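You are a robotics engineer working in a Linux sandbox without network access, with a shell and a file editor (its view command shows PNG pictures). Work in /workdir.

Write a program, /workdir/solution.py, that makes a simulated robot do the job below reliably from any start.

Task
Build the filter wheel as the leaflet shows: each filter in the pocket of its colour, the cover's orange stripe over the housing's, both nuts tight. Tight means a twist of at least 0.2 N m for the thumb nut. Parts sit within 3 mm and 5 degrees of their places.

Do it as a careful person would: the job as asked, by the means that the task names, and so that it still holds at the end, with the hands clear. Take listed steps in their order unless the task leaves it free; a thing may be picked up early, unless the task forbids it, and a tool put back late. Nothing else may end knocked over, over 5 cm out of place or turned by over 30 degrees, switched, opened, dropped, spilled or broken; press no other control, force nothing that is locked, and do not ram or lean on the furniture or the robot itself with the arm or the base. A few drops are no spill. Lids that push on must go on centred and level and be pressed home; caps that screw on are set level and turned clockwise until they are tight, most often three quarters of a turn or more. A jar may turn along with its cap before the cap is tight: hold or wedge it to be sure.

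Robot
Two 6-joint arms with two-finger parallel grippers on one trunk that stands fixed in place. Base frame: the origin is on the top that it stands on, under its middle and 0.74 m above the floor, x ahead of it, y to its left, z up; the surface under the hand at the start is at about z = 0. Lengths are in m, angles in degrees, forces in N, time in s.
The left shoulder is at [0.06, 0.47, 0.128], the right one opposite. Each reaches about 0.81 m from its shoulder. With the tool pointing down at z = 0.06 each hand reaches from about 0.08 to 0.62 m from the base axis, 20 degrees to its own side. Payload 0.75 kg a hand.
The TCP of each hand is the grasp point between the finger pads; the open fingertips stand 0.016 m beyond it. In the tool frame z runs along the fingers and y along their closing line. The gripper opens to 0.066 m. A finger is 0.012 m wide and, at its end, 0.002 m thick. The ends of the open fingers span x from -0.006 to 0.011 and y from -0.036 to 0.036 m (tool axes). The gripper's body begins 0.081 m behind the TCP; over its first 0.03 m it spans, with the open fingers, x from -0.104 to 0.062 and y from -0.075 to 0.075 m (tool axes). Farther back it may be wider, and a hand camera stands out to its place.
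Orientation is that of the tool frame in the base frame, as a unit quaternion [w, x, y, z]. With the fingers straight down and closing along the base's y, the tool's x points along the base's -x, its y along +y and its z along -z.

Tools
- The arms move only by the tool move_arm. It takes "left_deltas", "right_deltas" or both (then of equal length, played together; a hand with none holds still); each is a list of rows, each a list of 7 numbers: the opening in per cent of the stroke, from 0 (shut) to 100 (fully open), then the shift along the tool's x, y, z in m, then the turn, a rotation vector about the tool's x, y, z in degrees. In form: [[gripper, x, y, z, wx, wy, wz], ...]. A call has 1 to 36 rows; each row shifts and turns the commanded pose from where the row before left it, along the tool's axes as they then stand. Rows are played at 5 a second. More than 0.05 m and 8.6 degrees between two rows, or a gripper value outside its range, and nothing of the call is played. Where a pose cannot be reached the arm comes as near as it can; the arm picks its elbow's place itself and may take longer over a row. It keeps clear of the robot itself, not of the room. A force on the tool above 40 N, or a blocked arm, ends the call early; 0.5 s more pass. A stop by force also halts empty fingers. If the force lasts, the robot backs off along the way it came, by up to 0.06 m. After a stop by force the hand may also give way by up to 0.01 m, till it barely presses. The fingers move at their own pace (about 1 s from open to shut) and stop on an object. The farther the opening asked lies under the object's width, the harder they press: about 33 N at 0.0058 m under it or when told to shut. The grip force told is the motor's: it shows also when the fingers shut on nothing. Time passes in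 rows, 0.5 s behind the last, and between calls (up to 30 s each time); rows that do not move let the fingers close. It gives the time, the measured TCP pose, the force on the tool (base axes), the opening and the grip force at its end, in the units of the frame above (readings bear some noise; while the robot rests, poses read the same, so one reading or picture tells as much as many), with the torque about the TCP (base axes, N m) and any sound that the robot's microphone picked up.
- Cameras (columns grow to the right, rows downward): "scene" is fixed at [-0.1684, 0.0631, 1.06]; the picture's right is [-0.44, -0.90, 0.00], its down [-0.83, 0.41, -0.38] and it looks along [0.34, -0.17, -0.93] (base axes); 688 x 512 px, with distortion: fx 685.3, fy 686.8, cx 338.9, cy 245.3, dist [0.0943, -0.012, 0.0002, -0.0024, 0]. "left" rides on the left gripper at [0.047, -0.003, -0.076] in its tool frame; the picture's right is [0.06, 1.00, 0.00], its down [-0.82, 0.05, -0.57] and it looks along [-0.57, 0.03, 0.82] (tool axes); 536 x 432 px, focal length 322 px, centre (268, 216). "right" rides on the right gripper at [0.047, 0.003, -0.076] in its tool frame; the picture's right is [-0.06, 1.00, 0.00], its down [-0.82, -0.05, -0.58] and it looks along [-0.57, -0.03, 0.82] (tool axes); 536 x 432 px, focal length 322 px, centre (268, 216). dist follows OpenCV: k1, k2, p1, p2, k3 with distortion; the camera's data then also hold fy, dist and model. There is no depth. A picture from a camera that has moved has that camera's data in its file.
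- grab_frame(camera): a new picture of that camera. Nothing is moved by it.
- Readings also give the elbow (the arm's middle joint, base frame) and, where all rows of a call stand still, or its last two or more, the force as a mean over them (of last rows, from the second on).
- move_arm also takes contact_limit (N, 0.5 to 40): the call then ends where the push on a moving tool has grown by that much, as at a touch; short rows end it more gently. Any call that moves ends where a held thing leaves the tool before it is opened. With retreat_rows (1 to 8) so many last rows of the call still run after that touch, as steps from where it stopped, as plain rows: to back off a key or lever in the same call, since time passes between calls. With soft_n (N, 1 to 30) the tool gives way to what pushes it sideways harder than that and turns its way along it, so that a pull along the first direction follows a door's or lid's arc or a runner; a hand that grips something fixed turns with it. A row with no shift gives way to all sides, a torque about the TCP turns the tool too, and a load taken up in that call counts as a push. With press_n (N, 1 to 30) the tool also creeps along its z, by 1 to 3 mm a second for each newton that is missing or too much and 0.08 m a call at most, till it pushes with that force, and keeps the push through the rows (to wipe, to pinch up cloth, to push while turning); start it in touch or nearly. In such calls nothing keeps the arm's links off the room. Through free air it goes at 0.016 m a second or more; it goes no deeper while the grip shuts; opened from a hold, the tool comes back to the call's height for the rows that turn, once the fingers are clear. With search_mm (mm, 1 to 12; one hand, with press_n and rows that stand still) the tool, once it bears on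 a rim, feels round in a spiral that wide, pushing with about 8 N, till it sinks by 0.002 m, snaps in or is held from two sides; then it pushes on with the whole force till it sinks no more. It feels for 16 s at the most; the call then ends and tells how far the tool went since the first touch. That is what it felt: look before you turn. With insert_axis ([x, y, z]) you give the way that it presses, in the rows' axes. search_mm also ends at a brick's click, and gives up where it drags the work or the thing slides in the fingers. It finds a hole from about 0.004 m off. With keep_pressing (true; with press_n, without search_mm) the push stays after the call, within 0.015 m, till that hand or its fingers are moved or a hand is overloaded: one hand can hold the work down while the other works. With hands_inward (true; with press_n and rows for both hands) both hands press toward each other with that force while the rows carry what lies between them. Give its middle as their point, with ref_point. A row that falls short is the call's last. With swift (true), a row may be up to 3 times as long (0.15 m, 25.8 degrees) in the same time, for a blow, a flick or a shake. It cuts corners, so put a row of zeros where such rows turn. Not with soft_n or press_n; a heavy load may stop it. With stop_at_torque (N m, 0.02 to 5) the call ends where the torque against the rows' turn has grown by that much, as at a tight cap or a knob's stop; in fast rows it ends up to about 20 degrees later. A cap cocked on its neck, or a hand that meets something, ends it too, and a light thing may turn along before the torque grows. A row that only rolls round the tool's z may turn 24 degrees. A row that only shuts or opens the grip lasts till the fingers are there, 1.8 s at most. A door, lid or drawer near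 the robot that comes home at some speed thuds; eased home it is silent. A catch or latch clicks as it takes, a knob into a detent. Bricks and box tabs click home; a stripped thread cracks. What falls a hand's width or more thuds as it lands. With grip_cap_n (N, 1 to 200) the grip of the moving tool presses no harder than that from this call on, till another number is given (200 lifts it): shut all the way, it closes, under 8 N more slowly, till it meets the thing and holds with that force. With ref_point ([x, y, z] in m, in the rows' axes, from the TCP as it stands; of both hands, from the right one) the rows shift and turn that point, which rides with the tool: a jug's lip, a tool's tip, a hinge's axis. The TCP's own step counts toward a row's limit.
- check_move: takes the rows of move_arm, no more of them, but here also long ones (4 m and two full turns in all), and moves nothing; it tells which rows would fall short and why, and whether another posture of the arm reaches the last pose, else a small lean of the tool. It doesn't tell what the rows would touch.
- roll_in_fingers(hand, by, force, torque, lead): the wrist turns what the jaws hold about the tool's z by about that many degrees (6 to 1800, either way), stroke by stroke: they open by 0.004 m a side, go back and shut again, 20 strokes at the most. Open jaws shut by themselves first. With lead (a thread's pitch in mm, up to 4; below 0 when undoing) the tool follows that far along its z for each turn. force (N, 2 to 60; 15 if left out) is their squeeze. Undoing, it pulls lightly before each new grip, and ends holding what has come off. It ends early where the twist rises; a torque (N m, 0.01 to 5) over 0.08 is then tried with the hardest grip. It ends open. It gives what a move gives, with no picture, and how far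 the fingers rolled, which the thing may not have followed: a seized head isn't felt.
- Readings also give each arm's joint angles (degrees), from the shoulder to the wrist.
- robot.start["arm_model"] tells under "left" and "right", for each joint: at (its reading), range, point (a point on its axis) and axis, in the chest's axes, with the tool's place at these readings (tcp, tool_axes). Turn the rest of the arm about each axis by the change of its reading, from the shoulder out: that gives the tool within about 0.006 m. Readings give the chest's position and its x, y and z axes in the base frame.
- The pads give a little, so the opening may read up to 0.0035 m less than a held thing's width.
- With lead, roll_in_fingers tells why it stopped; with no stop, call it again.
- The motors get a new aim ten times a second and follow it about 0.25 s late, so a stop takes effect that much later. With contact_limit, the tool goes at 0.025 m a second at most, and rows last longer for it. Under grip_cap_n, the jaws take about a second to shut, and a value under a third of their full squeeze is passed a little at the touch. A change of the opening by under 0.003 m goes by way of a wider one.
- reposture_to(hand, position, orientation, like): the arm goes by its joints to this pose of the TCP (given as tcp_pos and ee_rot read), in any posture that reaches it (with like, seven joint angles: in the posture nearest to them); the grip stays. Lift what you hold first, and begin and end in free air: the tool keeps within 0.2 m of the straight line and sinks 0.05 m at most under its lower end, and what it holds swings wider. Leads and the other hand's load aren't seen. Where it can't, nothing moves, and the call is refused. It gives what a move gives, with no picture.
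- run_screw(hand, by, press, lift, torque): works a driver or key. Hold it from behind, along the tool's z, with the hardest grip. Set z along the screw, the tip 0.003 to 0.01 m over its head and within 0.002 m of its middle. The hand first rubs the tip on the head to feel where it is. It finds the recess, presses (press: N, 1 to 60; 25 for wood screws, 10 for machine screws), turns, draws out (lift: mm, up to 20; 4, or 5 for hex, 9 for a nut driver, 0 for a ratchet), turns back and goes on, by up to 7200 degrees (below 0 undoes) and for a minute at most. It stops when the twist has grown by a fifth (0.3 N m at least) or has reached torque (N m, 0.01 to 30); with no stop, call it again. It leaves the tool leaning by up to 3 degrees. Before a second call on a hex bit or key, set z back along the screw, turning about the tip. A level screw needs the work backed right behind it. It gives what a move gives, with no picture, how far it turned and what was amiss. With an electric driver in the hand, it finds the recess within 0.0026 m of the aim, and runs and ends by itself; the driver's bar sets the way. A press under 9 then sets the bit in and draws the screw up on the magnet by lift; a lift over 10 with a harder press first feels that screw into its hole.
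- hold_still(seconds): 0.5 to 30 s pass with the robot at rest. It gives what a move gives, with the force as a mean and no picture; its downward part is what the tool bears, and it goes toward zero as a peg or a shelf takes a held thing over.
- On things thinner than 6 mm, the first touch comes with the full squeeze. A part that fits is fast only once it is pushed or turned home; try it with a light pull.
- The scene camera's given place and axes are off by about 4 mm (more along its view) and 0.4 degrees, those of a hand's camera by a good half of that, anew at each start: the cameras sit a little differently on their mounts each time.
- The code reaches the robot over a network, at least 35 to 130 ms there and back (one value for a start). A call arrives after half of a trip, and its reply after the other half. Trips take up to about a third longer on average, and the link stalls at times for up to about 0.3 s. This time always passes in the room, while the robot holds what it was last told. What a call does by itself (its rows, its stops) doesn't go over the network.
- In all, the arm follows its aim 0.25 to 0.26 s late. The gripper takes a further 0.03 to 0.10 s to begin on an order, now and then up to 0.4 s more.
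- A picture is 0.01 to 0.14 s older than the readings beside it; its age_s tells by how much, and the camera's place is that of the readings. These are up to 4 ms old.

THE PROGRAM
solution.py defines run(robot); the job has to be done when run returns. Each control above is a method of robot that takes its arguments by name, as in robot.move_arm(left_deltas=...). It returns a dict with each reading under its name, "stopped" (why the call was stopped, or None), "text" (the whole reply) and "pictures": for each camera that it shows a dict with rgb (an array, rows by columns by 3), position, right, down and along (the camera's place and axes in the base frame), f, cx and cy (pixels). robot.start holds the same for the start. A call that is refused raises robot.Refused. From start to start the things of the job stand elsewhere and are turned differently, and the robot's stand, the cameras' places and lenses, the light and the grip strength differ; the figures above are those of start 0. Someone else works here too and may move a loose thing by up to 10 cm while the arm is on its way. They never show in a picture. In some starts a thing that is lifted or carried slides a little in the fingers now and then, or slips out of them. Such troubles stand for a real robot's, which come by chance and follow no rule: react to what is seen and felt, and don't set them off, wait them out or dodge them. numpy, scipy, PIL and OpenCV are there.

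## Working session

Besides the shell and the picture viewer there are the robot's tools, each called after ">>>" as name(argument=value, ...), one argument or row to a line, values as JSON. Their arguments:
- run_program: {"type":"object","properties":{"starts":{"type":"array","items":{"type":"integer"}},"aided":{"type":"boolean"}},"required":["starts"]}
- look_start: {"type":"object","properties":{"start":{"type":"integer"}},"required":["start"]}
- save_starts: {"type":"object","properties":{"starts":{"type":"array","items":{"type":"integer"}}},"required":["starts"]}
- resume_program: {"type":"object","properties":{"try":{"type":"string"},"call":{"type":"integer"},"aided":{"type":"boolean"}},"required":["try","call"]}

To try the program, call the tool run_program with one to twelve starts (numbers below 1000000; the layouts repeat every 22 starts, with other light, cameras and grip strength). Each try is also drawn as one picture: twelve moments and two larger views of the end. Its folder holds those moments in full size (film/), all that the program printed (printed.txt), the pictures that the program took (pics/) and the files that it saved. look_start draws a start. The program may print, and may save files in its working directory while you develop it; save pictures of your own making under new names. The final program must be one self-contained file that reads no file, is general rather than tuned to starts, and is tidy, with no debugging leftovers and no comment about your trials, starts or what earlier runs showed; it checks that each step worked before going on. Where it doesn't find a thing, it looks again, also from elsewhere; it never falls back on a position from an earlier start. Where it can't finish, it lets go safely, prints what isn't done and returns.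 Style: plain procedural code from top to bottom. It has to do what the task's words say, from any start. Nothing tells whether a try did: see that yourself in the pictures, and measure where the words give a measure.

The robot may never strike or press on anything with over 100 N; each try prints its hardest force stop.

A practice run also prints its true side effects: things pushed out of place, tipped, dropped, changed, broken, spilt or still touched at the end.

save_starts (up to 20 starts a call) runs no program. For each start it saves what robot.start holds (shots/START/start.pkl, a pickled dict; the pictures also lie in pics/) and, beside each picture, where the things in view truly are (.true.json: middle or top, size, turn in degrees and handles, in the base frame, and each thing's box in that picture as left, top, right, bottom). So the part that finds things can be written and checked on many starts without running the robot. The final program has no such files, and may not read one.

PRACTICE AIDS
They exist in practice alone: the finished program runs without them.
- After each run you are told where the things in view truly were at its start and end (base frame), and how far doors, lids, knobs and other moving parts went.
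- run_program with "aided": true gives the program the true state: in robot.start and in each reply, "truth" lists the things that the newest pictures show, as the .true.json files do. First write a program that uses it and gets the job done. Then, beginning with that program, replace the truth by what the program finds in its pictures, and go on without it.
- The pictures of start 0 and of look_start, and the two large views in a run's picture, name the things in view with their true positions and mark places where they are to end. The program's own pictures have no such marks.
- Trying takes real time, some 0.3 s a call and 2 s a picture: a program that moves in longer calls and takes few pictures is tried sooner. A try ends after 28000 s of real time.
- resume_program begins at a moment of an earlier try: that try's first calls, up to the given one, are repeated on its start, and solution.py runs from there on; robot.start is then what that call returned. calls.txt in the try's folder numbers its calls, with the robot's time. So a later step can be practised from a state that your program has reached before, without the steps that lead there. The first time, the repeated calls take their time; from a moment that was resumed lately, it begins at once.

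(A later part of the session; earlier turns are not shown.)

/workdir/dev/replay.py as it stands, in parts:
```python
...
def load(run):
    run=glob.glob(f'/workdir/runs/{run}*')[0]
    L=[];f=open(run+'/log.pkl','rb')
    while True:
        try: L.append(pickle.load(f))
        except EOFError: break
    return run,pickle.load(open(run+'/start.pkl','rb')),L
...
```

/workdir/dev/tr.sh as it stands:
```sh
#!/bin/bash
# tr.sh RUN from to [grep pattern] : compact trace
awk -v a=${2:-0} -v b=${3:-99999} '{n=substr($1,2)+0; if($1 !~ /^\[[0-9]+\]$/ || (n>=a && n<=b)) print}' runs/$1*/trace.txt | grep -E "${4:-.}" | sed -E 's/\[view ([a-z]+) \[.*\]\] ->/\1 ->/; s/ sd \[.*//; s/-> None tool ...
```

```bash
cd /workdir; W=200 dev/tr.sh 028_start2219 205 240 'settle|shift_up|>|check_load|set_open|fit_part|sits_well|pick_up|put_back|survey|choose' | grep -v within | cut -c1-190 | sed -E 's/move_arm stopped in row ([0-9]+)(.{50}).*/STOP \1 \2/' | head -20; echo;  W=200 dev/tr.sh 028_start2213 212 226 'settle|shift_up|>|check_load|set_open|fit_part|sits_well|pick_up|put_back|survey|choose' | grep -v within | cut -c1-190 | sed -E 's/move_arm stopped in row ([0-9]+)(.{50}).*/STOP \1 \2/' | head -20; python - <<'E'
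import sys; sys.path.insert(0,'/workdir/dev'); from replay import *
for run,n in (('028_start2219',215),('028_start2213',216),('020_start1107',36),('018_start1102',184)):
    r,s,L=load(run); name,kw,rep=L[n-1]; h=list(kw)[0].split('_')[0]
    print(run,len(kw[h+'_deltas']),[ [round(x,4) for x in row] for row in kw[h+'_deltas'][:2]], L[n-2][2][h+'_tcp_pos'], rep[h+'_tcp_pos'], rep['text'].split('\n')[1][:250], [l for l in rep['text'].split('\n') if 'sound' in l or 'thud' in l])
E
```

```text
[205] choose_grip [[264 items]] -> grip(right cost=0.2 yaw=80 lean=0 from=<110.0 0.0 0.0 y-0.0 t0.0> seat=<339.9 -88.0 43.4 y135.1 t0.0>) 
[207] fit_part [view nut [<110.0 0.0 0.0 y-0.0 t0.0> <110.9 0.3 0.0 y-0.0 t0.0>] 10] -> fit<110.9 -0.0 -1.6 y0.0 t0.2> n=95 s=0.85 
[209] settle right True calls 2 goal [110.87 -0.03 45.24] miss [ 0.41 -0.4 0.84] [ 0.09 -0.01 0.13]
[210] fit_part [view nut [<110.9 -0.0 -1.6 y80.0 t0.2>] 3] -> fit<110.7 -0.1 -2.2 y80.0 t0.3> n=101 s=0.89 
[211] settle right True calls 1 goal [110.72 -0.14 44.59] miss [-0.62 0.04 0.04] [ 0.2 -0.2 0.11]
[212] shift_up [right -24.96] -> True tool<110.2 1.1 19.3 y79.8 t0.3> op=40.2 F=[0.0, 2.2, 3.7] Tz=0.04
[213] set_opening [right 0] tool<109.3 0.9 18.8 y79.9 t0.2> op=24.5 F=[0.3, -2.8, 5.3] Tz=-0.03
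[214] shift_up [right 50 10] -> True tool<108.2 -4.5 51.3 y79.9 t2.0> op=24.5 F=[0.4, 1.9, -7.4] Tz=-0.02 held=[ 0.75 -1.58 21.01] part<109.5 -6.2 30.4 y80.1 t1.8>
[214] pick_up [nut grip(right cost=0.2 yaw=80 lean=0 from=<110.0 0.0 0.0 y-0.0 t0.0> seat=<339.9 -88.0 43.4 y135.1 t0.0>)] -> True 
[215] > STOP 7  (right hand): the held thing left the tool; the c
[215] check_load [right] tool<178.5 -12.8 91.0 y82.6 t1.9> op=0.1 F=[-2.2, -7.5, -3.0] Tz=-0.03 held=[ 0.75 -1.58 21.01] part<179.7 -14.3 70.1 y82.8 t1.6>
[215] set_down [right <339.9 -88.0 43.4 y135.1 t0.0>] -> False 
[215] ## put_back [right] t=409.3
[216] set_opening [right 40.20] tool<178.3 -12.4 91.4 y82.7 t1.9> op=39.8 F=[-0.9, -2.9, -0.9] Tz=-0.06 held=[ 0.75 -1.58 21.01] part<179.4 -13.9 70.4 y82.8 t1.6>
[217] shift_up [right 60 10] -> True tool<177.4 -13.2 140.9 y82.8 t2.9> op=39.8 F=[0.9, 0.9, -5.4] Tz=0.03
[217] put_back [right] -> None 
[220] survey [view] -> None [[nut <108.0 -6.9 0.0 y-0.0 t0.0>] [nut <306.8 336.5 0.0 y-0.0 t0.0>]]
[222] choose_grip [[264 items]] -> grip(right cost=0.6 yaw=350 lean=0 from=<108.0 -6.9 0.0 y-0.0 t0.0> seat=<339.9 -88.0 43.4 y135.1 t0.0>) 
[224] fit_part [view nut [<108.0 -6.9 0.0 y-0.0 t0.0> <109.0 -5.5 0.0 y-0.0 t0.0>] 10] -> fit<108.3 -5.3 -0.1 y-0.0 t0.1> n=90 s=0.80 
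[226] settle right True calls 2 goal [108.32 -5.29 46.71] miss [0.09 0.43 0.46] [-0.23 0.09 -0.1 ]

[212] settle right True calls 4 goal [ 374.37 -135.57 49.62] miss [ 0.16 -0.22 1.21] [0.05 0.01 0. ]
[213] shift_up [right -23.79] -> True tool<374.6 -135.1 25.0 y-90.2 t0.1> op=51.0 F=[1.2, 1.2, 3.8] Tz=-0.01
[214] set_opening [right 0] tool<374.4 -135.6 24.0 y-90.2 t0.2> op=35.5 F=[2.9, 4.2, 7.1] Tz=0.06
[215] shift_up [right 50 10] -> True tool<371.8 -137.2 58.0 y-90.1 t2.3> op=35.5 F=[0.3, 0.7, -8.4] Tz=0.01 held=[-39.32 -0.78 25.02] part<370.3 -177.1 34.0 y88.9 t2.1>
[215] pick_up [cover grip(right cost=1.2 yaw=270 lean=0 from=<375.2 -175.1 0.0 y88.8 t0.0> seat=<231.1 21.9 32.0 y-0.0 t0.0>)] -> True 
[216] > STOP 8  (right hand): the held thing left the tool; the c
[216] check_load [right] tool<370.4 -135.8 113.9 y-87.5 t1.6> op=0.0 F=[-0.9, -0.3, -0.3] Tz=0.09 held=[-39.32 -0.78 25.02] part<370.9 -175.7 89.7 y91.4 t1.5>
[216] set_down [right <231.1 21.9 32.0 y-0.0 t0.0>] -> False 
[216] ## put_back [right] t=412.4
[217] set_opening [right 50.60] tool<370.5 -135.8 113.9 y-87.5 t1.6> op=51.2 F=[-4.1, -3.5, -0.3] Tz=0.0 held=[-39.32 -0.78 25.02] part<370.9 -175.7 89.7 y91.4 t1.5>
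[218] shift_up [right 60 10] -> True tool<371.1 -136.2 161.3 y-87.2 t2.9> op=51.2 F=[0.5, 0.3, -6.1] Tz=0.03
[218] put_back [right] -> None 
[221] survey [view] -> None [[cover <371.6 -151.0 0.0 y82.3 t0.0>] [nut <84.7 182.8 0.0 y-0.0 t0.0>] [nut <166.8 258.0 0.0 y-0.0 t0.0>]]
[221] free_spot [cover <371.6 -151.0 0.0 y82.3 t0.0>] -> None 
[223] choose_grip [[148 items]] -> grip(right cost=20.4 yaw=260 lean=0 from=<371.6 -151.0 0.0 y82.3 t0.0> seat=<231.1 21.9 32.0 y-0.0 t0.0>) 
[225] fit_part [view cover [<371.6 -151.0 0.0 y82.3 t0.0> <370.3 -151.0 0.0 y82.1 t0.0>] 10] -> fit<370.3 -151.0 -0.5 y82.1 t0.5> n=212 s=0.91 
028_start2219 20 [[0.0, 0.0055, 0.0014, -0.0354, -0.2639, 2.2116, 0.033], [0.0, -0.0029, -0.0329, 0.0003, -0.0359, -0.9666, 0.0002]] [0.1064, -0.0091, 0.0505] [0.1762, -0.0171, 0.0904] left_tcp_pos: [0.321, 0.4427, 0.1899] []
028_start2213 36 [[0.0, -0.0022, -0.0008, -0.0251, 0.742, -0.8556, 0.2692], [0.0, -0.0026, -0.0011, -0.025, 0.742, -0.8556, 0.2692]] [0.3683, -0.14, 0.0585] [0.3673, -0.1389, 0.1143] left_tcp_pos: [0.3222, 0.4451, 0.1855] []
020_start1107 10 [[0.0, 0.0051, -0.0014, -0.0266, 0.2441, 2.8364, -0.0726], [0.0, 0.0001, 0.0, -0.0001, -0.2396, -2.8027, -0.0533]] [0.4117, 0.0847, 0.0548] [0.3487, 0.031, 0.0893] left_tcp_pos: [0.3487, 0.031, 0.0893] []
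018_start1102 20 [[0.0, 0.0001, 0.0047, -0.0243, -1.039, 0.0217, 0.1179], [0.0, 0.0002, 0.0051, -0.0242, -1.039, 0.0217, 0.1179]] [0.3711, -0.2683, 0.0612] [0.3652, -0.2476, 0.1149] left_tcp_pos: [0.329, 0.4475, 0.1848] []
```

```bash
cd /workdir; cat build.sh; wc -l src/*.py; cat src/1_head.py src/2_arm.py
```

```text
#!/bin/bash
# build.sh [last part] ; FINAL=1 leaves the harness out
cd /workdir/src
if [ -n "$1" ]; then cat [0-9]_*.py $1 > ../solution.py; else cat [0-9]_*.py > ../solution.py; fi
[ -z "$FINAL" ] && cat ../dev/tail.py >> ../solution.py
python -m py_compile ../solution.py && wc -l ../solution.py
  126 src/1_head.py
  226 src/2_arm.py
  179 src/3_edges.py
  178 src/4_models.py
  129 src/5_find.py
  114 src/6_search.py
  108 src/7_grips.py
  290 src/8_handling.py
   75 src/9_run.py
   98 src/x_base.py
   21 src/x_chk.py
  122 src/x_exp.py
   19 src/x_scan.py
 1685 total
"""Builds the filter wheel: disc, five filters, cover and two thumb nuts.

Lengths are in mm. A pose is a 4 x 4 matrix in the base frame. The frame of a part lies in the
middle of its underside, with z up and x toward the red pocket, the port or the window.
"""
from types import SimpleNamespace

import cv2
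import numpy as np

HANDS = ("left", "right")
SIDE = {"left": 1, "right": -1}
UP = np.array([0.0, 0.0, 1.0])
DEG = np.pi / 180

# Measures of the parts.
HOUSING_HALF, HOUSING_TOP, BORE, STUD_TOP, WASHER_TOP = 76.8, 32.0, 63.0, 53.0, 12.0
STUDS = ((60.0, -60.0), (-60.0, 60.0))
DISC_TOP, POCKET_CIRCLE = 8.0, 42.0
POCKETS = {"red": 0, "yellow": -72, "green": -144, "blue": 144, "purple": 72}
PLATE_TOP, PORT = 5.6, 42.0
# Where the fingers take a part: x and radius of the round grip, its top, height of the fingertips.
GRIPS = {"disc": (0.0, 15.0, 22.0, 11.0), "cover": (PORT, 17.8, 21.1, 9.0),
         "filter": (0.0, 13.6, 17.0, 8.0), "nut": (0.0, 12.6, 15.0, 5.5)}
OUTER_RADIUS = {"disc": 60.2, "cover": 106.0, "filter": 14.0, "nut": 13.0}
# For each kind of part: the height of its underside when it is in place (a nut: before it is screwed
# down), how far above that it is lined up, and by how much it may miss that height.
SEATS = {"disc": (12.0, 32.0, 2.5), "filter": (14.7, 20.0, 2.7), "cover": (32.0, 30.0, 4.0), "nut": (43.4, 17.0, 5.0)}
PITCH, TIGHT, COVER_NUT = 1.0, 0.2, 37.6
WRIST_FRICTION = 0.04

# Colours: hue in degrees, and the change of red, green and blue from grey into the colour.
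HUES = {"red": 3, "yellow": 45, "green": 132, "blue": 222, "purple": 271, "nut": 41, "stripe": 22}
TINTS = {name: 0.6 * np.array(tint) for name, tint in {
    "red": (1, -0.5, -0.5), "yellow": (0.55, 0.45, -1), "green": (-0.75, 1, -0.25),
    "blue": (-0.85, -0.15, 1), "purple": (0.25, -1, 0.75), "nut": (0.75, 0.25, -1),
    "stripe": (1, 0, -1)}.items()}
BRIGHTER = np.ones(3) / 3
ANY_STEP = np.zeros(3)

# The arms.
FINGERTIP, STROKE, WRIST_LENGTH, REACH = 16.3, 66.0, 200.0, 593.0
MAX_TWIST = 165 * DEG
CARRY_HEIGHT = 105.0
BACK_OFF = np.array([1.4, 3.0, 2.4, 1.5, -2.0, 2.0]) * DEG
STROKE_TURN, KNOB_OPENING = 310, 38.0
# The robot's camera post and the feet of its arms, as (height, radius).
POST = ((35, 42), (70, 34), (130, 22), (200, 22), (270, 22))
ARM_FOOT = ((14, 104), (70, 66))
# Where the left hand searches the table from, as (x, y, yaw), and where it views the housing from, as
# (distance back from its middle, height, yaw). The right hand does the mirror image.
LOOKOUTS = ((200, 100, 0), (300, 270, 0), (320, 200, 60), (220, 290, 90), (150, 250, 180), (170, 100, -170))
CALIBRATION_VIEWS = ((0, 150, 0), (60, 115, -135), (70, 115, -45), (0, 105, 80))

job = SimpleNamespace()


class Stuck(Exception):
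    """The job cannot go on."""


# ---------------------------------------------------------------- poses

def pose(turn=np.eye(3), place=(0, 0, 0)):
    result = np.eye(4)
    result[:3, :3], result[:3, 3] = turn, place
    return result


def turn_by(vector):
    return cv2.Rodrigues(np.array(vector, float))[0]


def turn_vector(turn):
    sine = np.array([turn[2, 1] - turn[1, 2], turn[0, 2] - turn[2, 0], turn[1, 0] - turn[0, 1]]) / 2
    size = np.linalg.norm(sine)
    return sine * np.arctan2(size, (np.trace(turn) - 1) / 2) / size if size > 1e-12 else sine


def inverse(frame):
    return pose(frame[:3, :3].T, -frame[:3, :3].T @ frame[:3, 3])


def apply(frame, points):
    return np.asarray(points, float) @ frame[:3, :3].T + frame[:3, 3]


def nudge(step):
    return pose(turn_by(step[3:]), step[:3])


def difference(first, second):
    """The shift and turn from the first pose to the second, in the axes of the first."""
    between = inverse(first) @ second
    return np.r_[between[:3, 3], turn_vector(between[:3, :3])]


def level(x, y, z=0.0, yaw=0.0):
    return pose(turn_by(UP * yaw), (x, y, z))


def pointing_down(place, yaw):
    return pose(turn_by(UP * yaw) @ np.diag([-1.0, 1.0, -1.0]), place)


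def raised(frame, height):
    return pose(frame[:3, :3], frame[:3, 3] + UP * height)


def yaw_of(frame):
    return np.arctan2(-frame[0, 1], frame[1, 1])


def tilt_of(frame):
    return np.arccos(min(abs(frame[2, 2]), 1.0))


def wrap(angle):
    return (angle + np.pi) % (2 * np.pi) - np.pi


def apart(first, second):
    """The distance between two poses, seen from above."""
    return np.linalg.norm(first[:2, 3] - second[:2, 3])


# ---------------------------------------------------------------- arms

JOINTS = [0, 1, 3, 4, 5, 6]


def describe_arm(start, hand):
    model, chest = start["arm_model"][hand], np.array(start["chest position"])
    axes = np.array(model["axis"])[JOINTS]
    points = (np.array(model["point"])[JOINTS] + chest) * 1000
    tool = pose(nearest_turn(np.array(model["tool_axes"]).T), (np.array(model["tcp"]) + chest) * 1000)
    return SimpleNamespace(
        at=np.array(model["at"])[JOINTS] * DEG, axes=axes / np.linalg.norm(axes, axis=1)[:, None],
        points=points, tool=tool, shoulder=points[1], mount=nominal_mount(hand),
        aim=read_pose(hand), opening=STROKE, load=None)


def nearest_turn(matrix):
    left, _, right = np.linalg.svd(matrix)
    return left @ right


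def forward(hand, angles):
    """The tool's pose at these joint angles, and its Jacobian in base axes."""
    arm, frame, axes, points = job.arms[hand], np.eye(4), [], []
    for axis, point, angle in zip(arm.axes, arm.points, angles - arm.at):
        axes.append(frame[:3, :3] @ axis)
        points.append(apply(frame, point))
        turn = turn_by(axis * angle)
        frame = frame @ pose(turn, point - turn @ point)
    frame = frame @ arm.tool
    return frame, np.c_[np.cross(axes, frame[:3, 3] - np.array(points)), axes].T


def solve_angles(hand, goal, angles):
    weight = np.array([1, 1, 1, 300, 300, 300])
    for _ in range(30):
        frame, jacobian = forward(hand, angles)
        miss = weight * np.r_[goal[:3, 3] - frame[:3, 3], turn_vector(goal[:3, :3] @ frame[:3, :3].T)]
        if np.abs(miss).max() < 0.005:
            break
        jacobian = jacobian * weight[:, None]
        step = np.linalg.solve(jacobian.T @ jacobian + 10 * np.eye(6), jacobian.T @ miss)
        angles = angles + step * min(1, 0.3 / np.abs(step).max())
    return angles


def read_pose(hand):
    w, *vector = job.reply[hand + "_ee_rot"]
    size = max(np.linalg.norm(vector), 1e-9)
    turn = turn_by(np.array(vector) * 2 * np.arctan2(size, w) / size)
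    return pose(turn, np.array(job.reply[hand + "_tcp_pos"]) * 1000)


def read_angles(hand):
    rounded = np.array(job.reply[hand + "_joint angles"])[JOINTS] * DEG
    return (rounded + solve_angles(hand, read_pose(hand), rounded)) / 2


def read_opening(hand):
    return job.reply[hand + "_opening"] * 1000


def offsets(hand):
    """How far the true joint angles lie from their readings, as far as is known by now."""
    return job.errors[6 * HANDS.index(hand):][:6]


def tool_pose(hand):
    return forward(hand, read_angles(hand) + offsets(hand))[0]


def bearing(hand, place):
    x, y = (place - job.arms[hand].shoulder)[:2]
    return np.arctan2(y, x)


def nearest_hand(frame):
    return min(HANDS, key=lambda hand: np.linalg.norm(frame[:3, 3] - job.arms[hand].shoulder))


def twist(hand, frame):
    """The turn of the tool against the arm, which the last joint limits."""
    return wrap(yaw_of(frame) - bearing(hand, frame[:3, 3]))


def strain(hand, frame):
    """How awkward the pose is for this arm: near 0 if it is easy, infinite if it is out of reach."""
    stretch = np.linalg.norm(frame[:3, 3] - WRIST_LENGTH * frame[:3, 2] - job.arms[hand].shoulder)
    turn = abs(twist(hand, frame))
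    if stretch > REACH or turn > MAX_TWIST:
        return np.inf
    return max(stretch - REACH + 20, 0) / 5 + (turn / MAX_TWIST) ** 2 + 4 * (turn > MAX_TWIST - 10 * DEG)


def rows_along(start, frames, opening):
    rows = []
    for frame in frames:
        step = difference(start, frame)
        count = int(max(1, np.ceil(np.linalg.norm(step[:3]) / 48), np.ceil(np.linalg.norm(step[3:]) / DEG / 8.4)))
        for index in range(count):
            shift = turn_by(step[3:] * index / count).T @ step[:3] / count / 1000
            rows.append([100 * opening / STROKE, *shift.tolist(), *(step[3:] / count / DEG).tolist()])
        start = frame
    return rows


def play(hand, frames, **options):
    """Leads the aim through these poses, given as the motors read them. Tells whether it got there."""
    arm = job.arms[hand]
    rows = rows_along(arm.aim, frames, arm.opening)
    for first in range(0, len(rows), 36):
        job.reply = job.robot.move_arm(**{hand + "_deltas": rows[first:first + 36]}, **options)
        if job.reply["stopped"] or "out of reach" in job.reply["text"]:
            arm.aim = read_pose(hand)
            return False
    arm.aim = frames[-1]
    return True


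def angles_along(hand, frames):
    """The joint readings at which the tool truly takes these poses."""
    angles, path = read_angles(hand), []
    for frame in frames:
        angles = solve_angles(hand, frame, angles)
        path.append(angles - offsets(hand))
    return path


def as_read(hand, frames):
    return [forward(hand, angles)[0] for angles in angles_along(hand, frames)]


def set_opening(hand, opening):
    job.arms[hand].opening = opening
    play(hand, [job.arms[hand].aim] * 2)


def pulled_in(hand, place, margin=-6):
    """The place itself, or the nearest one at that height which the arm can reach."""
    shoulder = job.arms[hand].shoulder
    limit = np.sqrt((REACH - margin) ** 2 - (place[2] + WRIST_LENGTH - shoulder[2]) ** 2)
    out = (place - shoulder)[:2]
    return np.r_[shoulder[:2] + out * min(1, limit / np.linalg.norm(out)), place[2]]


def pushed_out(hand, place):
    """The nearest place where the hand can turn clear of the camera post and of its own arm."""
    for centre, room in ((np.zeros(2), 175), (job.arms[hand].shoulder[:2], 230)):
        out = place[:2] - centre
        place = np.r_[centre + out * max(1, room / np.linalg.norm(out)), place[2]]
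    return place


def route(hand, start, goal, height):
    """Poses that lead up to that height, across and down to the goal."""
    first, last = (pulled_in(hand, np.r_[frame[:2, 3], max(height, frame[2, 3])]) for frame in (start, goal))
    leaving, arriving = (pointing_down(pushed_out(hand, place), yaw_of(frame))
                         for place, frame in ((first, start), (last, goal)))
    twists = [twist(hand, start) + wrap(twist(hand, leaving) - twist(hand, start)),
              twist(hand, goal) + wrap(twist(hand, arriving) - twist(hand, goal))]
    count = int(max(np.linalg.norm(last - first) / 32, abs(twists[1] - twists[0]) / DEG / 5.5)) + 1
    frames = [pose(start[:3, :3], first)]
    for share in (1 - np.cos(np.linspace(0, np.pi, count + 1))) / 2:
        place = pushed_out(hand, leaving[:3, 3] + share * (arriving[:3, 3] - leaving[:3, 3]))
        turn = np.clip(twists[0] + share * (twists[1] - twists[0]), -MAX_TWIST, MAX_TWIST)
        frames.append(pointing_down(place, bearing(hand, place) + turn))
    return frames + [pose(goal[:3, :3], last), goal]


def make_way(hand, goal):
    """Sends the other arm away if it might be in this one's way."""
    other = HANDS[1 - HANDS.index(hand)]
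    if SIDE[other] * read_pose(other)[1, 3] < 330 and SIDE[hand] * goal[1, 3] < 330:
        park(other)


def travel(hand, goal, height=CARRY_HEIGHT):
    """Takes the tool over the parts to the goal."""
    make_way(hand, goal)
    return play(hand, as_read(hand, route(hand, tool_pose(hand), goal, height)))


def park(hand):
    return play(hand, as_read(hand, route(hand, tool_pose(hand), parking_pose(hand), 160)))


def parking_pose(hand):
    return pointing_down((330, 450 * SIDE[hand], 190), 0)


def settle(hand, goal, tolerance):
    """Brings the tool exactly to a pose close by. Tells whether it is there or nearly so.

    Friction leaves each joint behind its aim, so the joints come in from the same side every time,
    the side on which a descent goes on, and what they then lack is added to the next aim.
    """
    arm, angles = job.arms[hand], angles_along(hand, [goal])[0]
    approach = [forward(hand, angles - share * BACK_OFF)[0] for share in (1, 1, 0.6, 0.3, 0.1, 0)]
    for attempt in range(9):
        if not play(hand, approach):
            return False
        arm.aim = arm.aim @ nudge(difference(arm.aim, read_pose(hand)) * (0.6 if attempt else 1))
        miss, allowed = difference(goal, tool_pose(hand)), tolerance + max(attempt - 2, 0) / 8
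        if np.linalg.norm(miss[:2]) < allowed and abs(miss[2]) < 2.5 and np.linalg.norm(miss[3:]) < allowed * DEG:
            break
    return np.linalg.norm(miss[:3]) < 4


def within_reach(hand, goal):
    """Asks the robot whether the arm can come down to this pose, with some room to spare all round."""
    make_way(hand, goal)
    frames = route(hand, tool_pose(hand), raised(goal, 40), CARRY_HEIGHT)
    frames = frames[:-2:3] + frames[-2:] + [level(x, y, -3) @ goal for x, y in ((3, 3), (3, -3), (-3, -3), (-3, 3))]
    angles = angles_along(hand, frames + [raised(goal, 25)])
    aims = [job.arms[hand].aim] + [forward(hand, each)[0] for each in angles + [angles[-1] - BACK_OFF]]
    steps = [difference(*pair) for pair in zip(aims, aims[1:])]
    rows = [[70, *(step[:3] / 1000).tolist(), *(step[3:] / DEG).tolist()] for step in steps]
    return "fall short" not in job.robot.check_move(**{hand + "_deltas": rows})["text"]


def shift_up(hand, height, step=4.0, **options):
    """Moves the aim straight up, or down for a height below zero."""
    aim, count = job.arms[hand].aim, int(np.ceil(abs(height) / step))
    return play(hand, [raised(aim, height * (index + 1) / count) for index in range(count)], **options)
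```

```bash
cd /workdir; cat src/3_edges.py src/4_models.py
```

```text
# ---------------------------------------------------------------- pictures and edge fitting
# An outline is an array with one row for each point on an edge: the point, the edge's direction,
# the direction across it, and the change of colour to be expected in that direction.

def make_view(picture, camera=None):
    if camera is None:
        axes = np.array([picture["right"], picture["down"], picture["along"]]).T
        camera = pose(nearest_turn(axes), np.array(picture["position"]) * 1000)
    return SimpleNamespace(
        image=picture["rgb"].astype(np.float32), camera=camera,
        focal=np.array([picture["f"], picture.get("fy", picture["f"])]),
        centre=np.array([picture["cx"], picture["cy"]]) - 0.5,
        lens=np.array(picture.get("dist", np.zeros(5)), float),
        free=np.ones(picture["rgb"].shape[:2], np.uint8))


def project(view, points):
    points = apply(inverse(view.camera), points)
    flat = points[..., :2] / np.maximum(points[..., 2:], 5)
    if view.lens.any():
        k1, k2, p1, p2, k3 = view.lens
        x, y, square = flat[..., :1], flat[..., 1:], np.minimum((flat ** 2).sum(-1, keepdims=True), 1.0)
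        flat = flat * (1 + square * (k1 + square * (k2 + square * k3))) + np.concatenate(
            [2 * p1 * x * y + p2 * (square + 2 * x * x), p1 * (square + 2 * y * y) + 2 * p2 * x * y], -1)
    return flat * view.focal + view.centre


def is_free(view, pixels):
    rows, columns = view.free.shape
    u, v = np.round(pixels).astype(int).T
    inside = (u >= 3) & (u < columns - 3) & (v >= 3) & (v < rows - 3)
    return inside & (view.free[np.clip(v, 0, rows - 1), np.clip(u, 0, columns - 1)] > 0)


def blank_out(view, pixels, margin=4):
    """Leaves the convex hull of these pixels out of all fits."""
    hull = np.zeros_like(view.free)
    cv2.fillConvexPoly(hull, cv2.convexHull(np.int32(np.clip(pixels, -3000, 3000))), 1)
    view.free = view.free * (1 - cv2.dilate(hull, cv2.getStructuringElement(cv2.MORPH_ELLIPSE, (2 * margin + 1,) * 2)))


def edge_rows(points, along, across, step):
    return np.hstack([np.broadcast_to(part, points.shape) for part in (points, along, across, step)])


def line(start, end, across, step, count, inset=0.0):
    start, span = np.array(start, float), np.subtract(end, start)
    shares = inset + (1 - 2 * inset) * (np.arange(count) + 0.5) / count
    return edge_rows(start + shares[:, None] * span, span / np.linalg.norm(span), across, step)


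def circle(x, y, z, radius, step, count):
    angles = (np.arange(count) + 0.5) * 2 * np.pi / count
    out = np.c_[np.cos(angles), np.sin(angles), np.zeros(count)]
    return edge_rows(out * radius + (x, y, z), np.cross(UP, out), out, step)


def flanks(x, y, low, high, radius, eye, step, count):
    """The two straight sides of an upright cylinder."""
    toward = eye[:2] - (x, y)
    spread = np.arccos(radius / max(np.linalg.norm(toward), radius))
    angles = np.arctan2(toward[1], toward[0]) + np.array([-spread, spread])
    return np.vstack([line(out * radius + (x, y, low), out * radius + (x, y, high), out, step, count)
                      for out in np.c_[np.cos(angles), np.sin(angles), np.zeros(2)]])


def facing(outline, eye):
    return ((eye - outline[:, :3]) * outline[:, 6:9]).sum(1)


def near_side(outline, eye, margin=0.0):
    return outline[facing(outline, eye) > margin]


def far_side(outline, eye, margin=0.0):
    return outline[facing(outline, eye) <= -margin]


def sight_at(outline, eye, height):
    """Where the lines of sight to the edge points pass that height."""
    toward = eye - outline[:, :3]
    return outline[:, :2] + toward[:, :2] * ((height - outline[:, 2]) / toward[:, 2])[:, None]


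def not_behind(outline, eye, x, y, low, high, radius):
    """The edge points that an upright cylinder leaves in sight."""
    hidden = np.zeros(len(outline), bool)
    for height in np.linspace(low, high, 5):
        hidden |= (height > outline[:, 2]) & (np.linalg.norm(sight_at(outline, eye, height) - (x, y), axis=1) < radius)
    return outline[~hidden]


def moved(outline, frame):
    turn = frame[:3, :3].T
    return np.c_[apply(frame, outline[:, :3]), outline[:, 3:6] @ turn, outline[:, 6:9] @ turn, outline[:, 9:]]


def in_picture(view, frame, model):
    """The points of the model's outline that the view can show, their pixels and their normals."""
    outline = model(apply(inverse(frame), view.camera[:3, 3]))
    placed = moved(outline, frame)
    pixels = project(view, placed[:, :3])
    normals = (project(view, placed[:, :3] + 0.1 * placed[:, 3:6]) - pixels)[:, ::-1] * (1, -1)
    across = project(view, placed[:, :3] + 0.1 * placed[:, 6:9]) - pixels
    normals *= (np.sign((normals * across).sum(1)) / (np.linalg.norm(normals, axis=1) + 1e-12))[:, None]
    shown = is_free(view, pixels)
    return outline[shown], pixels[shown], normals[shown]


def find_edges(view, pixels, normals, steps, reach):
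    """Looks along each normal for the expected change of colour. Gives its pixel and its strength."""
    distances = np.arange(-reach - 1.5, reach + 1.51, 0.5)
    profile = 0
    for aside in (-1, 0, 1):
        grid = np.float32((pixels + aside * normals[:, ::-1] * (-1, 1))[:, None] + distances[:, None] * normals[:, None])
        profile = profile + cv2.remap(view.image, grid[..., 0], grid[..., 1], cv2.INTER_LINEAR,
                                      borderMode=cv2.BORDER_REPLICATE) / 3
    slope = (profile[:, 4:] - profile[:, :-4] + profile[:, 3:-1] - profile[:, 1:-3]) / 3
    score = np.where(steps.any(1)[:, None], (slope * steps[:, None]).sum(2), np.sqrt((slope ** 2).mean(2)))
    distances, middle = distances[3:-3], score[:, 1:-1]
    peaks = np.where((middle >= score[:, :-2]) & (middle > score[:, 2:]), np.maximum(middle, 0), 0)
    best, index = np.argmax(peaks * np.exp(-(distances / reach) ** 2), 1), np.arange(len(pixels))
    before, top, after = (score[index, best + shift] for shift in range(3))
    found = distances[best] + 0.25 * np.clip((before - after) / np.minimum(before - 2 * top + after, -1e-6), -1, 1)
    return pixels + found[:, None] * normals, peaks[index, best]


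def fit(view, frame, model, leeway, expected=None, reaches=(8, 5, 3, 2, 2)):
    """Fits the model's pose to the edges in the picture.

    leeway is how far the pose may lie from the expected one: mm across, mm up, tilt and yaw in
    degrees. The result holds the pose, its covariance, and how many of the edge points agree.
    """
    expected = frame if expected is None else expected
    across, up, tilt, yaw = leeway
    prior = np.diag(np.array([across, across, up, tilt * DEG, tilt * DEG, yaw * DEG]) ** -2.0)
    result = SimpleNamespace(pose=frame, covariance=np.linalg.inv(prior), count=0, share=0.0)
    for reach in reaches:
        outline, pixels, normals = in_picture(view, frame, model)
        if len(outline) < 10:
            return result
        targets, strength = find_edges(view, pixels, normals, outline[:, 9:], reach)
        strength = np.minimum(strength / 10, 1) * (strength > 2.5) * is_free(view, targets)
        for _ in range(4):
            misses = [((targets - project(view, apply(frame @ nudge(step), outline[:, :3]))) * normals).sum(1)
                      for step in np.vstack([np.zeros(6), np.eye(6) * 1e-4])]
            miss, jacobian = misses[0], (misses[0] - np.array(misses[1:])).T * 1e4
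            weight = 4 * strength / (1 + (5 * miss / reach) ** 2)
            information = jacobian.T @ (jacobian * weight[:, None]) + prior
            pull = jacobian.T @ (weight * miss) - prior @ difference(expected, frame)
            frame = frame @ nudge(np.linalg.solve(information, pull))
    count = int(((np.abs(miss) < 0.9) & (strength > 0)).sum())
    return SimpleNamespace(pose=frame, covariance=np.linalg.inv(information), count=count, share=count / len(outline))


def shift_to_edges(view, frame, model, span, yaws=(0,)):
    """Slides the outline over the picture by up to span pixels. Gives the pose that suits it best."""
    smooth, free = cv2.GaussianBlur(view.image, (0, 0), 1.5), view.free[..., None]
    slopes = np.concatenate([cv2.Sobel(smooth, -1, 1, 0) * free, cv2.Sobel(smooth, -1, 0, 1) * free], 2) / 8
    slopes = np.pad(slopes, ((span, span), (span, span), (0, 0)))
    best_score, best = 0, frame
    for yaw in yaws:
        turned = frame @ level(0, 0, 0, yaw * DEG)
        outline, pixels, normals = in_picture(view, turned, model)
        score = np.zeros((span + 1, span + 1), np.float32)
        thin = slice(None, None, max(1, len(outline) // 150))
        for (u, v), normal, step in zip(np.round(pixels[thin]).astype(int), normals[thin], outline[thin, 9:]):
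            if step.any():
                patch = slopes[v:v + 2 * span + 1:2, u:u + 2 * span + 1:2]
                score += np.clip(patch @ np.float32(np.outer(normal, step).ravel()), -2, 6) * thin.step
        if score.max() > best_score:
            shift = 2 * np.array(np.unravel_index(score.argmax(), score.shape))[::-1] - span
            before, after = (view.camera[:3, :3] @ np.r_[(pixel - view.centre) / view.focal, 1]
                             for pixel in (pixels.mean(0), pixels.mean(0) + shift))
            swing = turn_by(np.cross(before, after) / np.linalg.norm(before) / np.linalg.norm(after))
            best_score, best = score.max(), pose(swing, view.camera[:3, 3] - swing @ view.camera[:3, 3]) @ turned
    return best


# ---------------------------------------------------------------- outlines of the parts, as seen from eye

def square_outline(half, z):
    end = half - 8.3
    return np.vstack([line((side * half, -end, z), (side * half, end, z), (side, 0, 0), BRIGHTER, 30) for side in (-1, 1)]
                     + [line((-end, side * half, z), (end, side * half, z), (0, side, 0), BRIGHTER, 30) for side in (-1, 1)])


def stripe_outline(z):
    step, outer, inner, end = -TINTS["stripe"], -75.65, -67.9, 45.2
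    return np.vstack([line((outer, -end, z), (outer, end, z), (-1, 0, 0), step, 24),
                      line((inner, -end, z), (inner, end, z), (1, 0, 0), step, 24)]
                     + [line((outer, side * end, z), (inner, side * end, z), (0, side, 0), step, 4, 0.15) for side in (-1, 1)])


def pocket_place(colour):
    return POCKET_CIRCLE * np.cos(POCKETS[colour] * DEG), POCKET_CIRCLE * np.sin(POCKETS[colour] * DEG)


def shell_outline(eye):
    """What shows of the housing whatever is in it."""
    foot = near_side(square_outline(HOUSING_HALF, 0), eye)
    studs = [flanks(x, y, HOUSING_TOP + 7, STUD_TOP - 4, 3.04, eye, -BRIGHTER, 8) for x, y in STUDS]
    return np.vstack([far_side(square_outline(HOUSING_HALF, HOUSING_TOP), eye), foot[np.abs(foot[:, 0]) > 16],
                      far_side(circle(0, 0, HOUSING_TOP, BORE, BRIGHTER, 90), eye, 20),
                      stripe_outline(HOUSING_TOP), *studs])


def seen_in_bore(outline, eye):
    return outline[np.linalg.norm(sight_at(outline, eye, HOUSING_TOP), axis=1) < BORE - 1]


def housing_outline(eye):
    inside = np.vstack([far_side(circle(0, 0, 10, 62.7, -BRIGHTER, 90), eye, 20),
                        far_side(circle(0, 0, WASHER_TOP, 15.5, -BRIGHTER, 40), eye),
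                        near_side(circle(0, 0, 10, 15.5, -BRIGHTER, 40), eye)])
    return np.vstack([shell_outline(eye), seen_in_bore(inside, eye)])


def disc_outline(eye):
    rings = [circle(*pocket_place(colour), DISC_TOP, radius, sign * TINTS[colour], 28)
             for colour in POCKETS for radius, sign in ((18.0, -1), (15.37, 1))]
    face = not_behind(np.vstack(rings + [circle(0, 0, DISC_TOP, 60.2, ANY_STEP, 60)]), eye, 0, 0, DISC_TOP, 22, 16)
    return np.vstack([face, circle(0, 0, 21.8, 15, ANY_STEP, 30), circle(0, 0, 21.8, 4.25, BRIGHTER, 12),
                      circle(-9.5, 0, 21.8, 2.44, BRIGHTER, 10)])


def knob_outline(eye, radius, low, top, tint):
    rim = circle(0, 0, top, radius, -tint, 60)
    near = near_side(rim, eye)
    near[:, 9:] = ANY_STEP
    return np.vstack([far_side(rim, eye), near, near_side(circle(0, 0, low, radius, -tint, 60), eye),
                      flanks(0, 0, low + 1, top - 1, radius, eye, -tint, 6)])


def filter_outline(eye, colour):
    return np.vstack([knob_outline(eye, 13.6, 5.4, 17, TINTS[colour]), circle(0, 0, 17, 11.57, BRIGHTER, 50)])


def seated_filter_outline(eye, colour):
    """A filter in its pocket shows little but its top."""
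    return np.vstack([circle(0, 0, 17, 13.6, ANY_STEP, 40), circle(0, 0, 17, 11.57, BRIGHTER, 50),
                      flanks(0, 0, 9, 16, 13.6, eye, -TINTS[colour], 5)])


def nut_outline(eye):
    return np.vstack([knob_outline(eye, 12.56, 5.9, 15, TINTS["nut"]), circle(0, 0, 15, 3.34, BRIGHTER, 16)])


def cover_outline(eye):
    bushings = [circle(x, y, PLATE_TOP, radius, sign * BRIGHTER, 14)
                for x, y in STUDS for radius, sign in ((8.37, 1), (4.65, -1))]
    plate = np.vstack([stripe_outline(PLATE_TOP), *bushings])
    rim, bore = circle(PORT, 0, 21.1, 17.8, ANY_STEP, 50), circle(PORT, 0, 21.1, 12.64, ANY_STEP, 40)
    return np.vstack([not_behind(plate, eye, PORT, 0, PLATE_TOP, 21, 18.5), near_side(rim, eye), bore,
                      far_side(circle(PORT, 0, 21.1, 17.8, BRIGHTER, 50), eye),
                      near_side(circle(PORT, 0, PLATE_TOP, 17.8, BRIGHTER, 50), eye),
                      flanks(PORT, 0, PLATE_TOP, 21, 17.8, eye, BRIGHTER, 6)])


def kind_of(name):
    return "filter" if name in POCKETS else name


def is_round(name):
    """Filters and nuts are small and look the same from all sides."""
    return kind_of(name) in ("filter", "nut")


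def model_of(name):
    if name in POCKETS:
        return lambda eye: filter_outline(eye, name)
    return {"housing": housing_outline, "disc": disc_outline, "cover": cover_outline, "nut": nut_outline}[name]


def finger_corners(opening, side):
    """Both ends of a fingertip, and a point up each of the finger's two edges, in the tool frame."""
    half = opening / 2
    return np.array([[8.75, half + 0.4, 16.6], [-1.2, half, 15.6], [15.9, half + 15.8, -19.1],
                     [-21, half + 5.4, -39.1]]) * (1, side, 1)


def fingers_outline(opening):
    edges = []
    for side in (-1, 1):
        front, back, up_front, up_back = finger_corners(opening, side)
        edges += [line(front, back, (0, -side, 0), BRIGHTER, 10, 0.15), line(front, up_front, (1, 0, 0), BRIGHTER, 16, 0.04),
                  line(back, up_back, (0, -side, 0), BRIGHTER, 24, 0.04)]
    return np.vstack(edges)


# ---------------------------------------------------------------- looking with the hand cameras

def nominal_mount(hand):
    side = SIDE[hand]
    axes = np.array([[0.0583 * side, 0.9983, 0], [-0.8177, 0.0478 * side, -0.5736], [-0.5726, 0.0335 * side, 0.8192]])
    return pose(nearest_turn(axes.T), (47, -3 * side, -76))


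def take_picture(camera):
    return job.robot.grab_frame(camera=camera)["pictures"][camera]


def fit_fingers(hand):
    """Fits the fingers of the open hand in its camera's picture. Gives the tool's pose as the camera sees it."""
    view, nominal = make_view(take_picture(hand), np.eye(4)), inverse(nominal_mount(hand))
    fits = [fit(view, nominal @ level(x, y), lambda eye: fingers_outline(read_opening(hand)), (2, 3, 0.23, 0.23),
                nominal, (16, 10, 5, 3, 2)) for x in (-3, 0, 3) for y in (-4, -2, 0, 2, 4)]
    return max(fits, key=lambda found: found.share)


def find_mount(hand):
    """Measures where the camera sits on the hand, over another background if the fingers show poorly."""
    park(hand)
    best = fit_fingers(hand)
    for x, y in ((280, 330), (220, 300), (380, 380)):
        if best.share < 0.88:
            travel(hand, pointing_down((x, y * SIDE[hand], 150), 0))
            best = max(best, fit_fingers(hand), key=lambda found: found.share)
    if best.share < 0.6:
        raise Stuck(f"the {hand} camera doesn't show the fingers")
    job.arms[hand].mount = inverse(best.pose)


def look(hand):
    """A new picture of the hand's camera, with the fingers blanked out."""
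    tool = tool_pose(hand)
    view = make_view(take_picture(hand), tool @ job.arms[hand].mount)
    for side in (-1, 1):
        front, back, up_front, up_back = project(view, apply(tool, finger_corners(read_opening(hand), side)))
        knuckle = front + (up_front - front) * min(1, 55 / max(up_front[1] - front[1], 1))
        blank_out(view, [front, back, knuckle, back + 20 * (up_back - back)])
        blank_out(view, [knuckle, back + 20 * (up_back - back), (268 + 900 * side, knuckle[1] - 35), (268 + 900 * side, 900)])
    return view


def learn_offsets(hand, found):
    """Refines the arm's joint offsets and the housing's place from a fit of the housing: a Kalman update."""
    tool, jacobian = forward(hand, read_angles(hand) + offsets(hand))
    seen, known, first = found.pose, housing_pose(), 6 * HANDS.index(hand)
    miss = np.r_[known[:3, 3] - seen[:3, 3], turn_vector(known[:3, :3] @ seen[:3, :3].T)]
    slopes = np.zeros((6, 15))
    slopes[:, first:first + 6] = jacobian
    slopes[:3, first:first + 6] += np.cross(jacobian[3:].T, seen[:3, 3] - tool[:3, 3]).T
    slopes[[0, 1, 5], [12, 13, 14]] = -1
    turn = np.kron(np.eye(2), seen[:3, :3])
    noise = 9 * turn @ found.covariance @ turn.T + np.diag([0.6] * 3 + [0.2 * DEG] * 3) ** 2
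    job.doubt += np.diag([0.03 * DEG] * 12 + [0, 0, 0]) ** 2
    gain = job.doubt @ slopes.T @ np.linalg.inv(slopes @ job.doubt @ slopes.T + noise)
    job.errors += gain @ miss
    job.doubt -= gain @ slopes @ job.doubt


def housing_pose():
    x, y, yaw = job.errors[12:]
    return level(x, y, 0, yaw)
```

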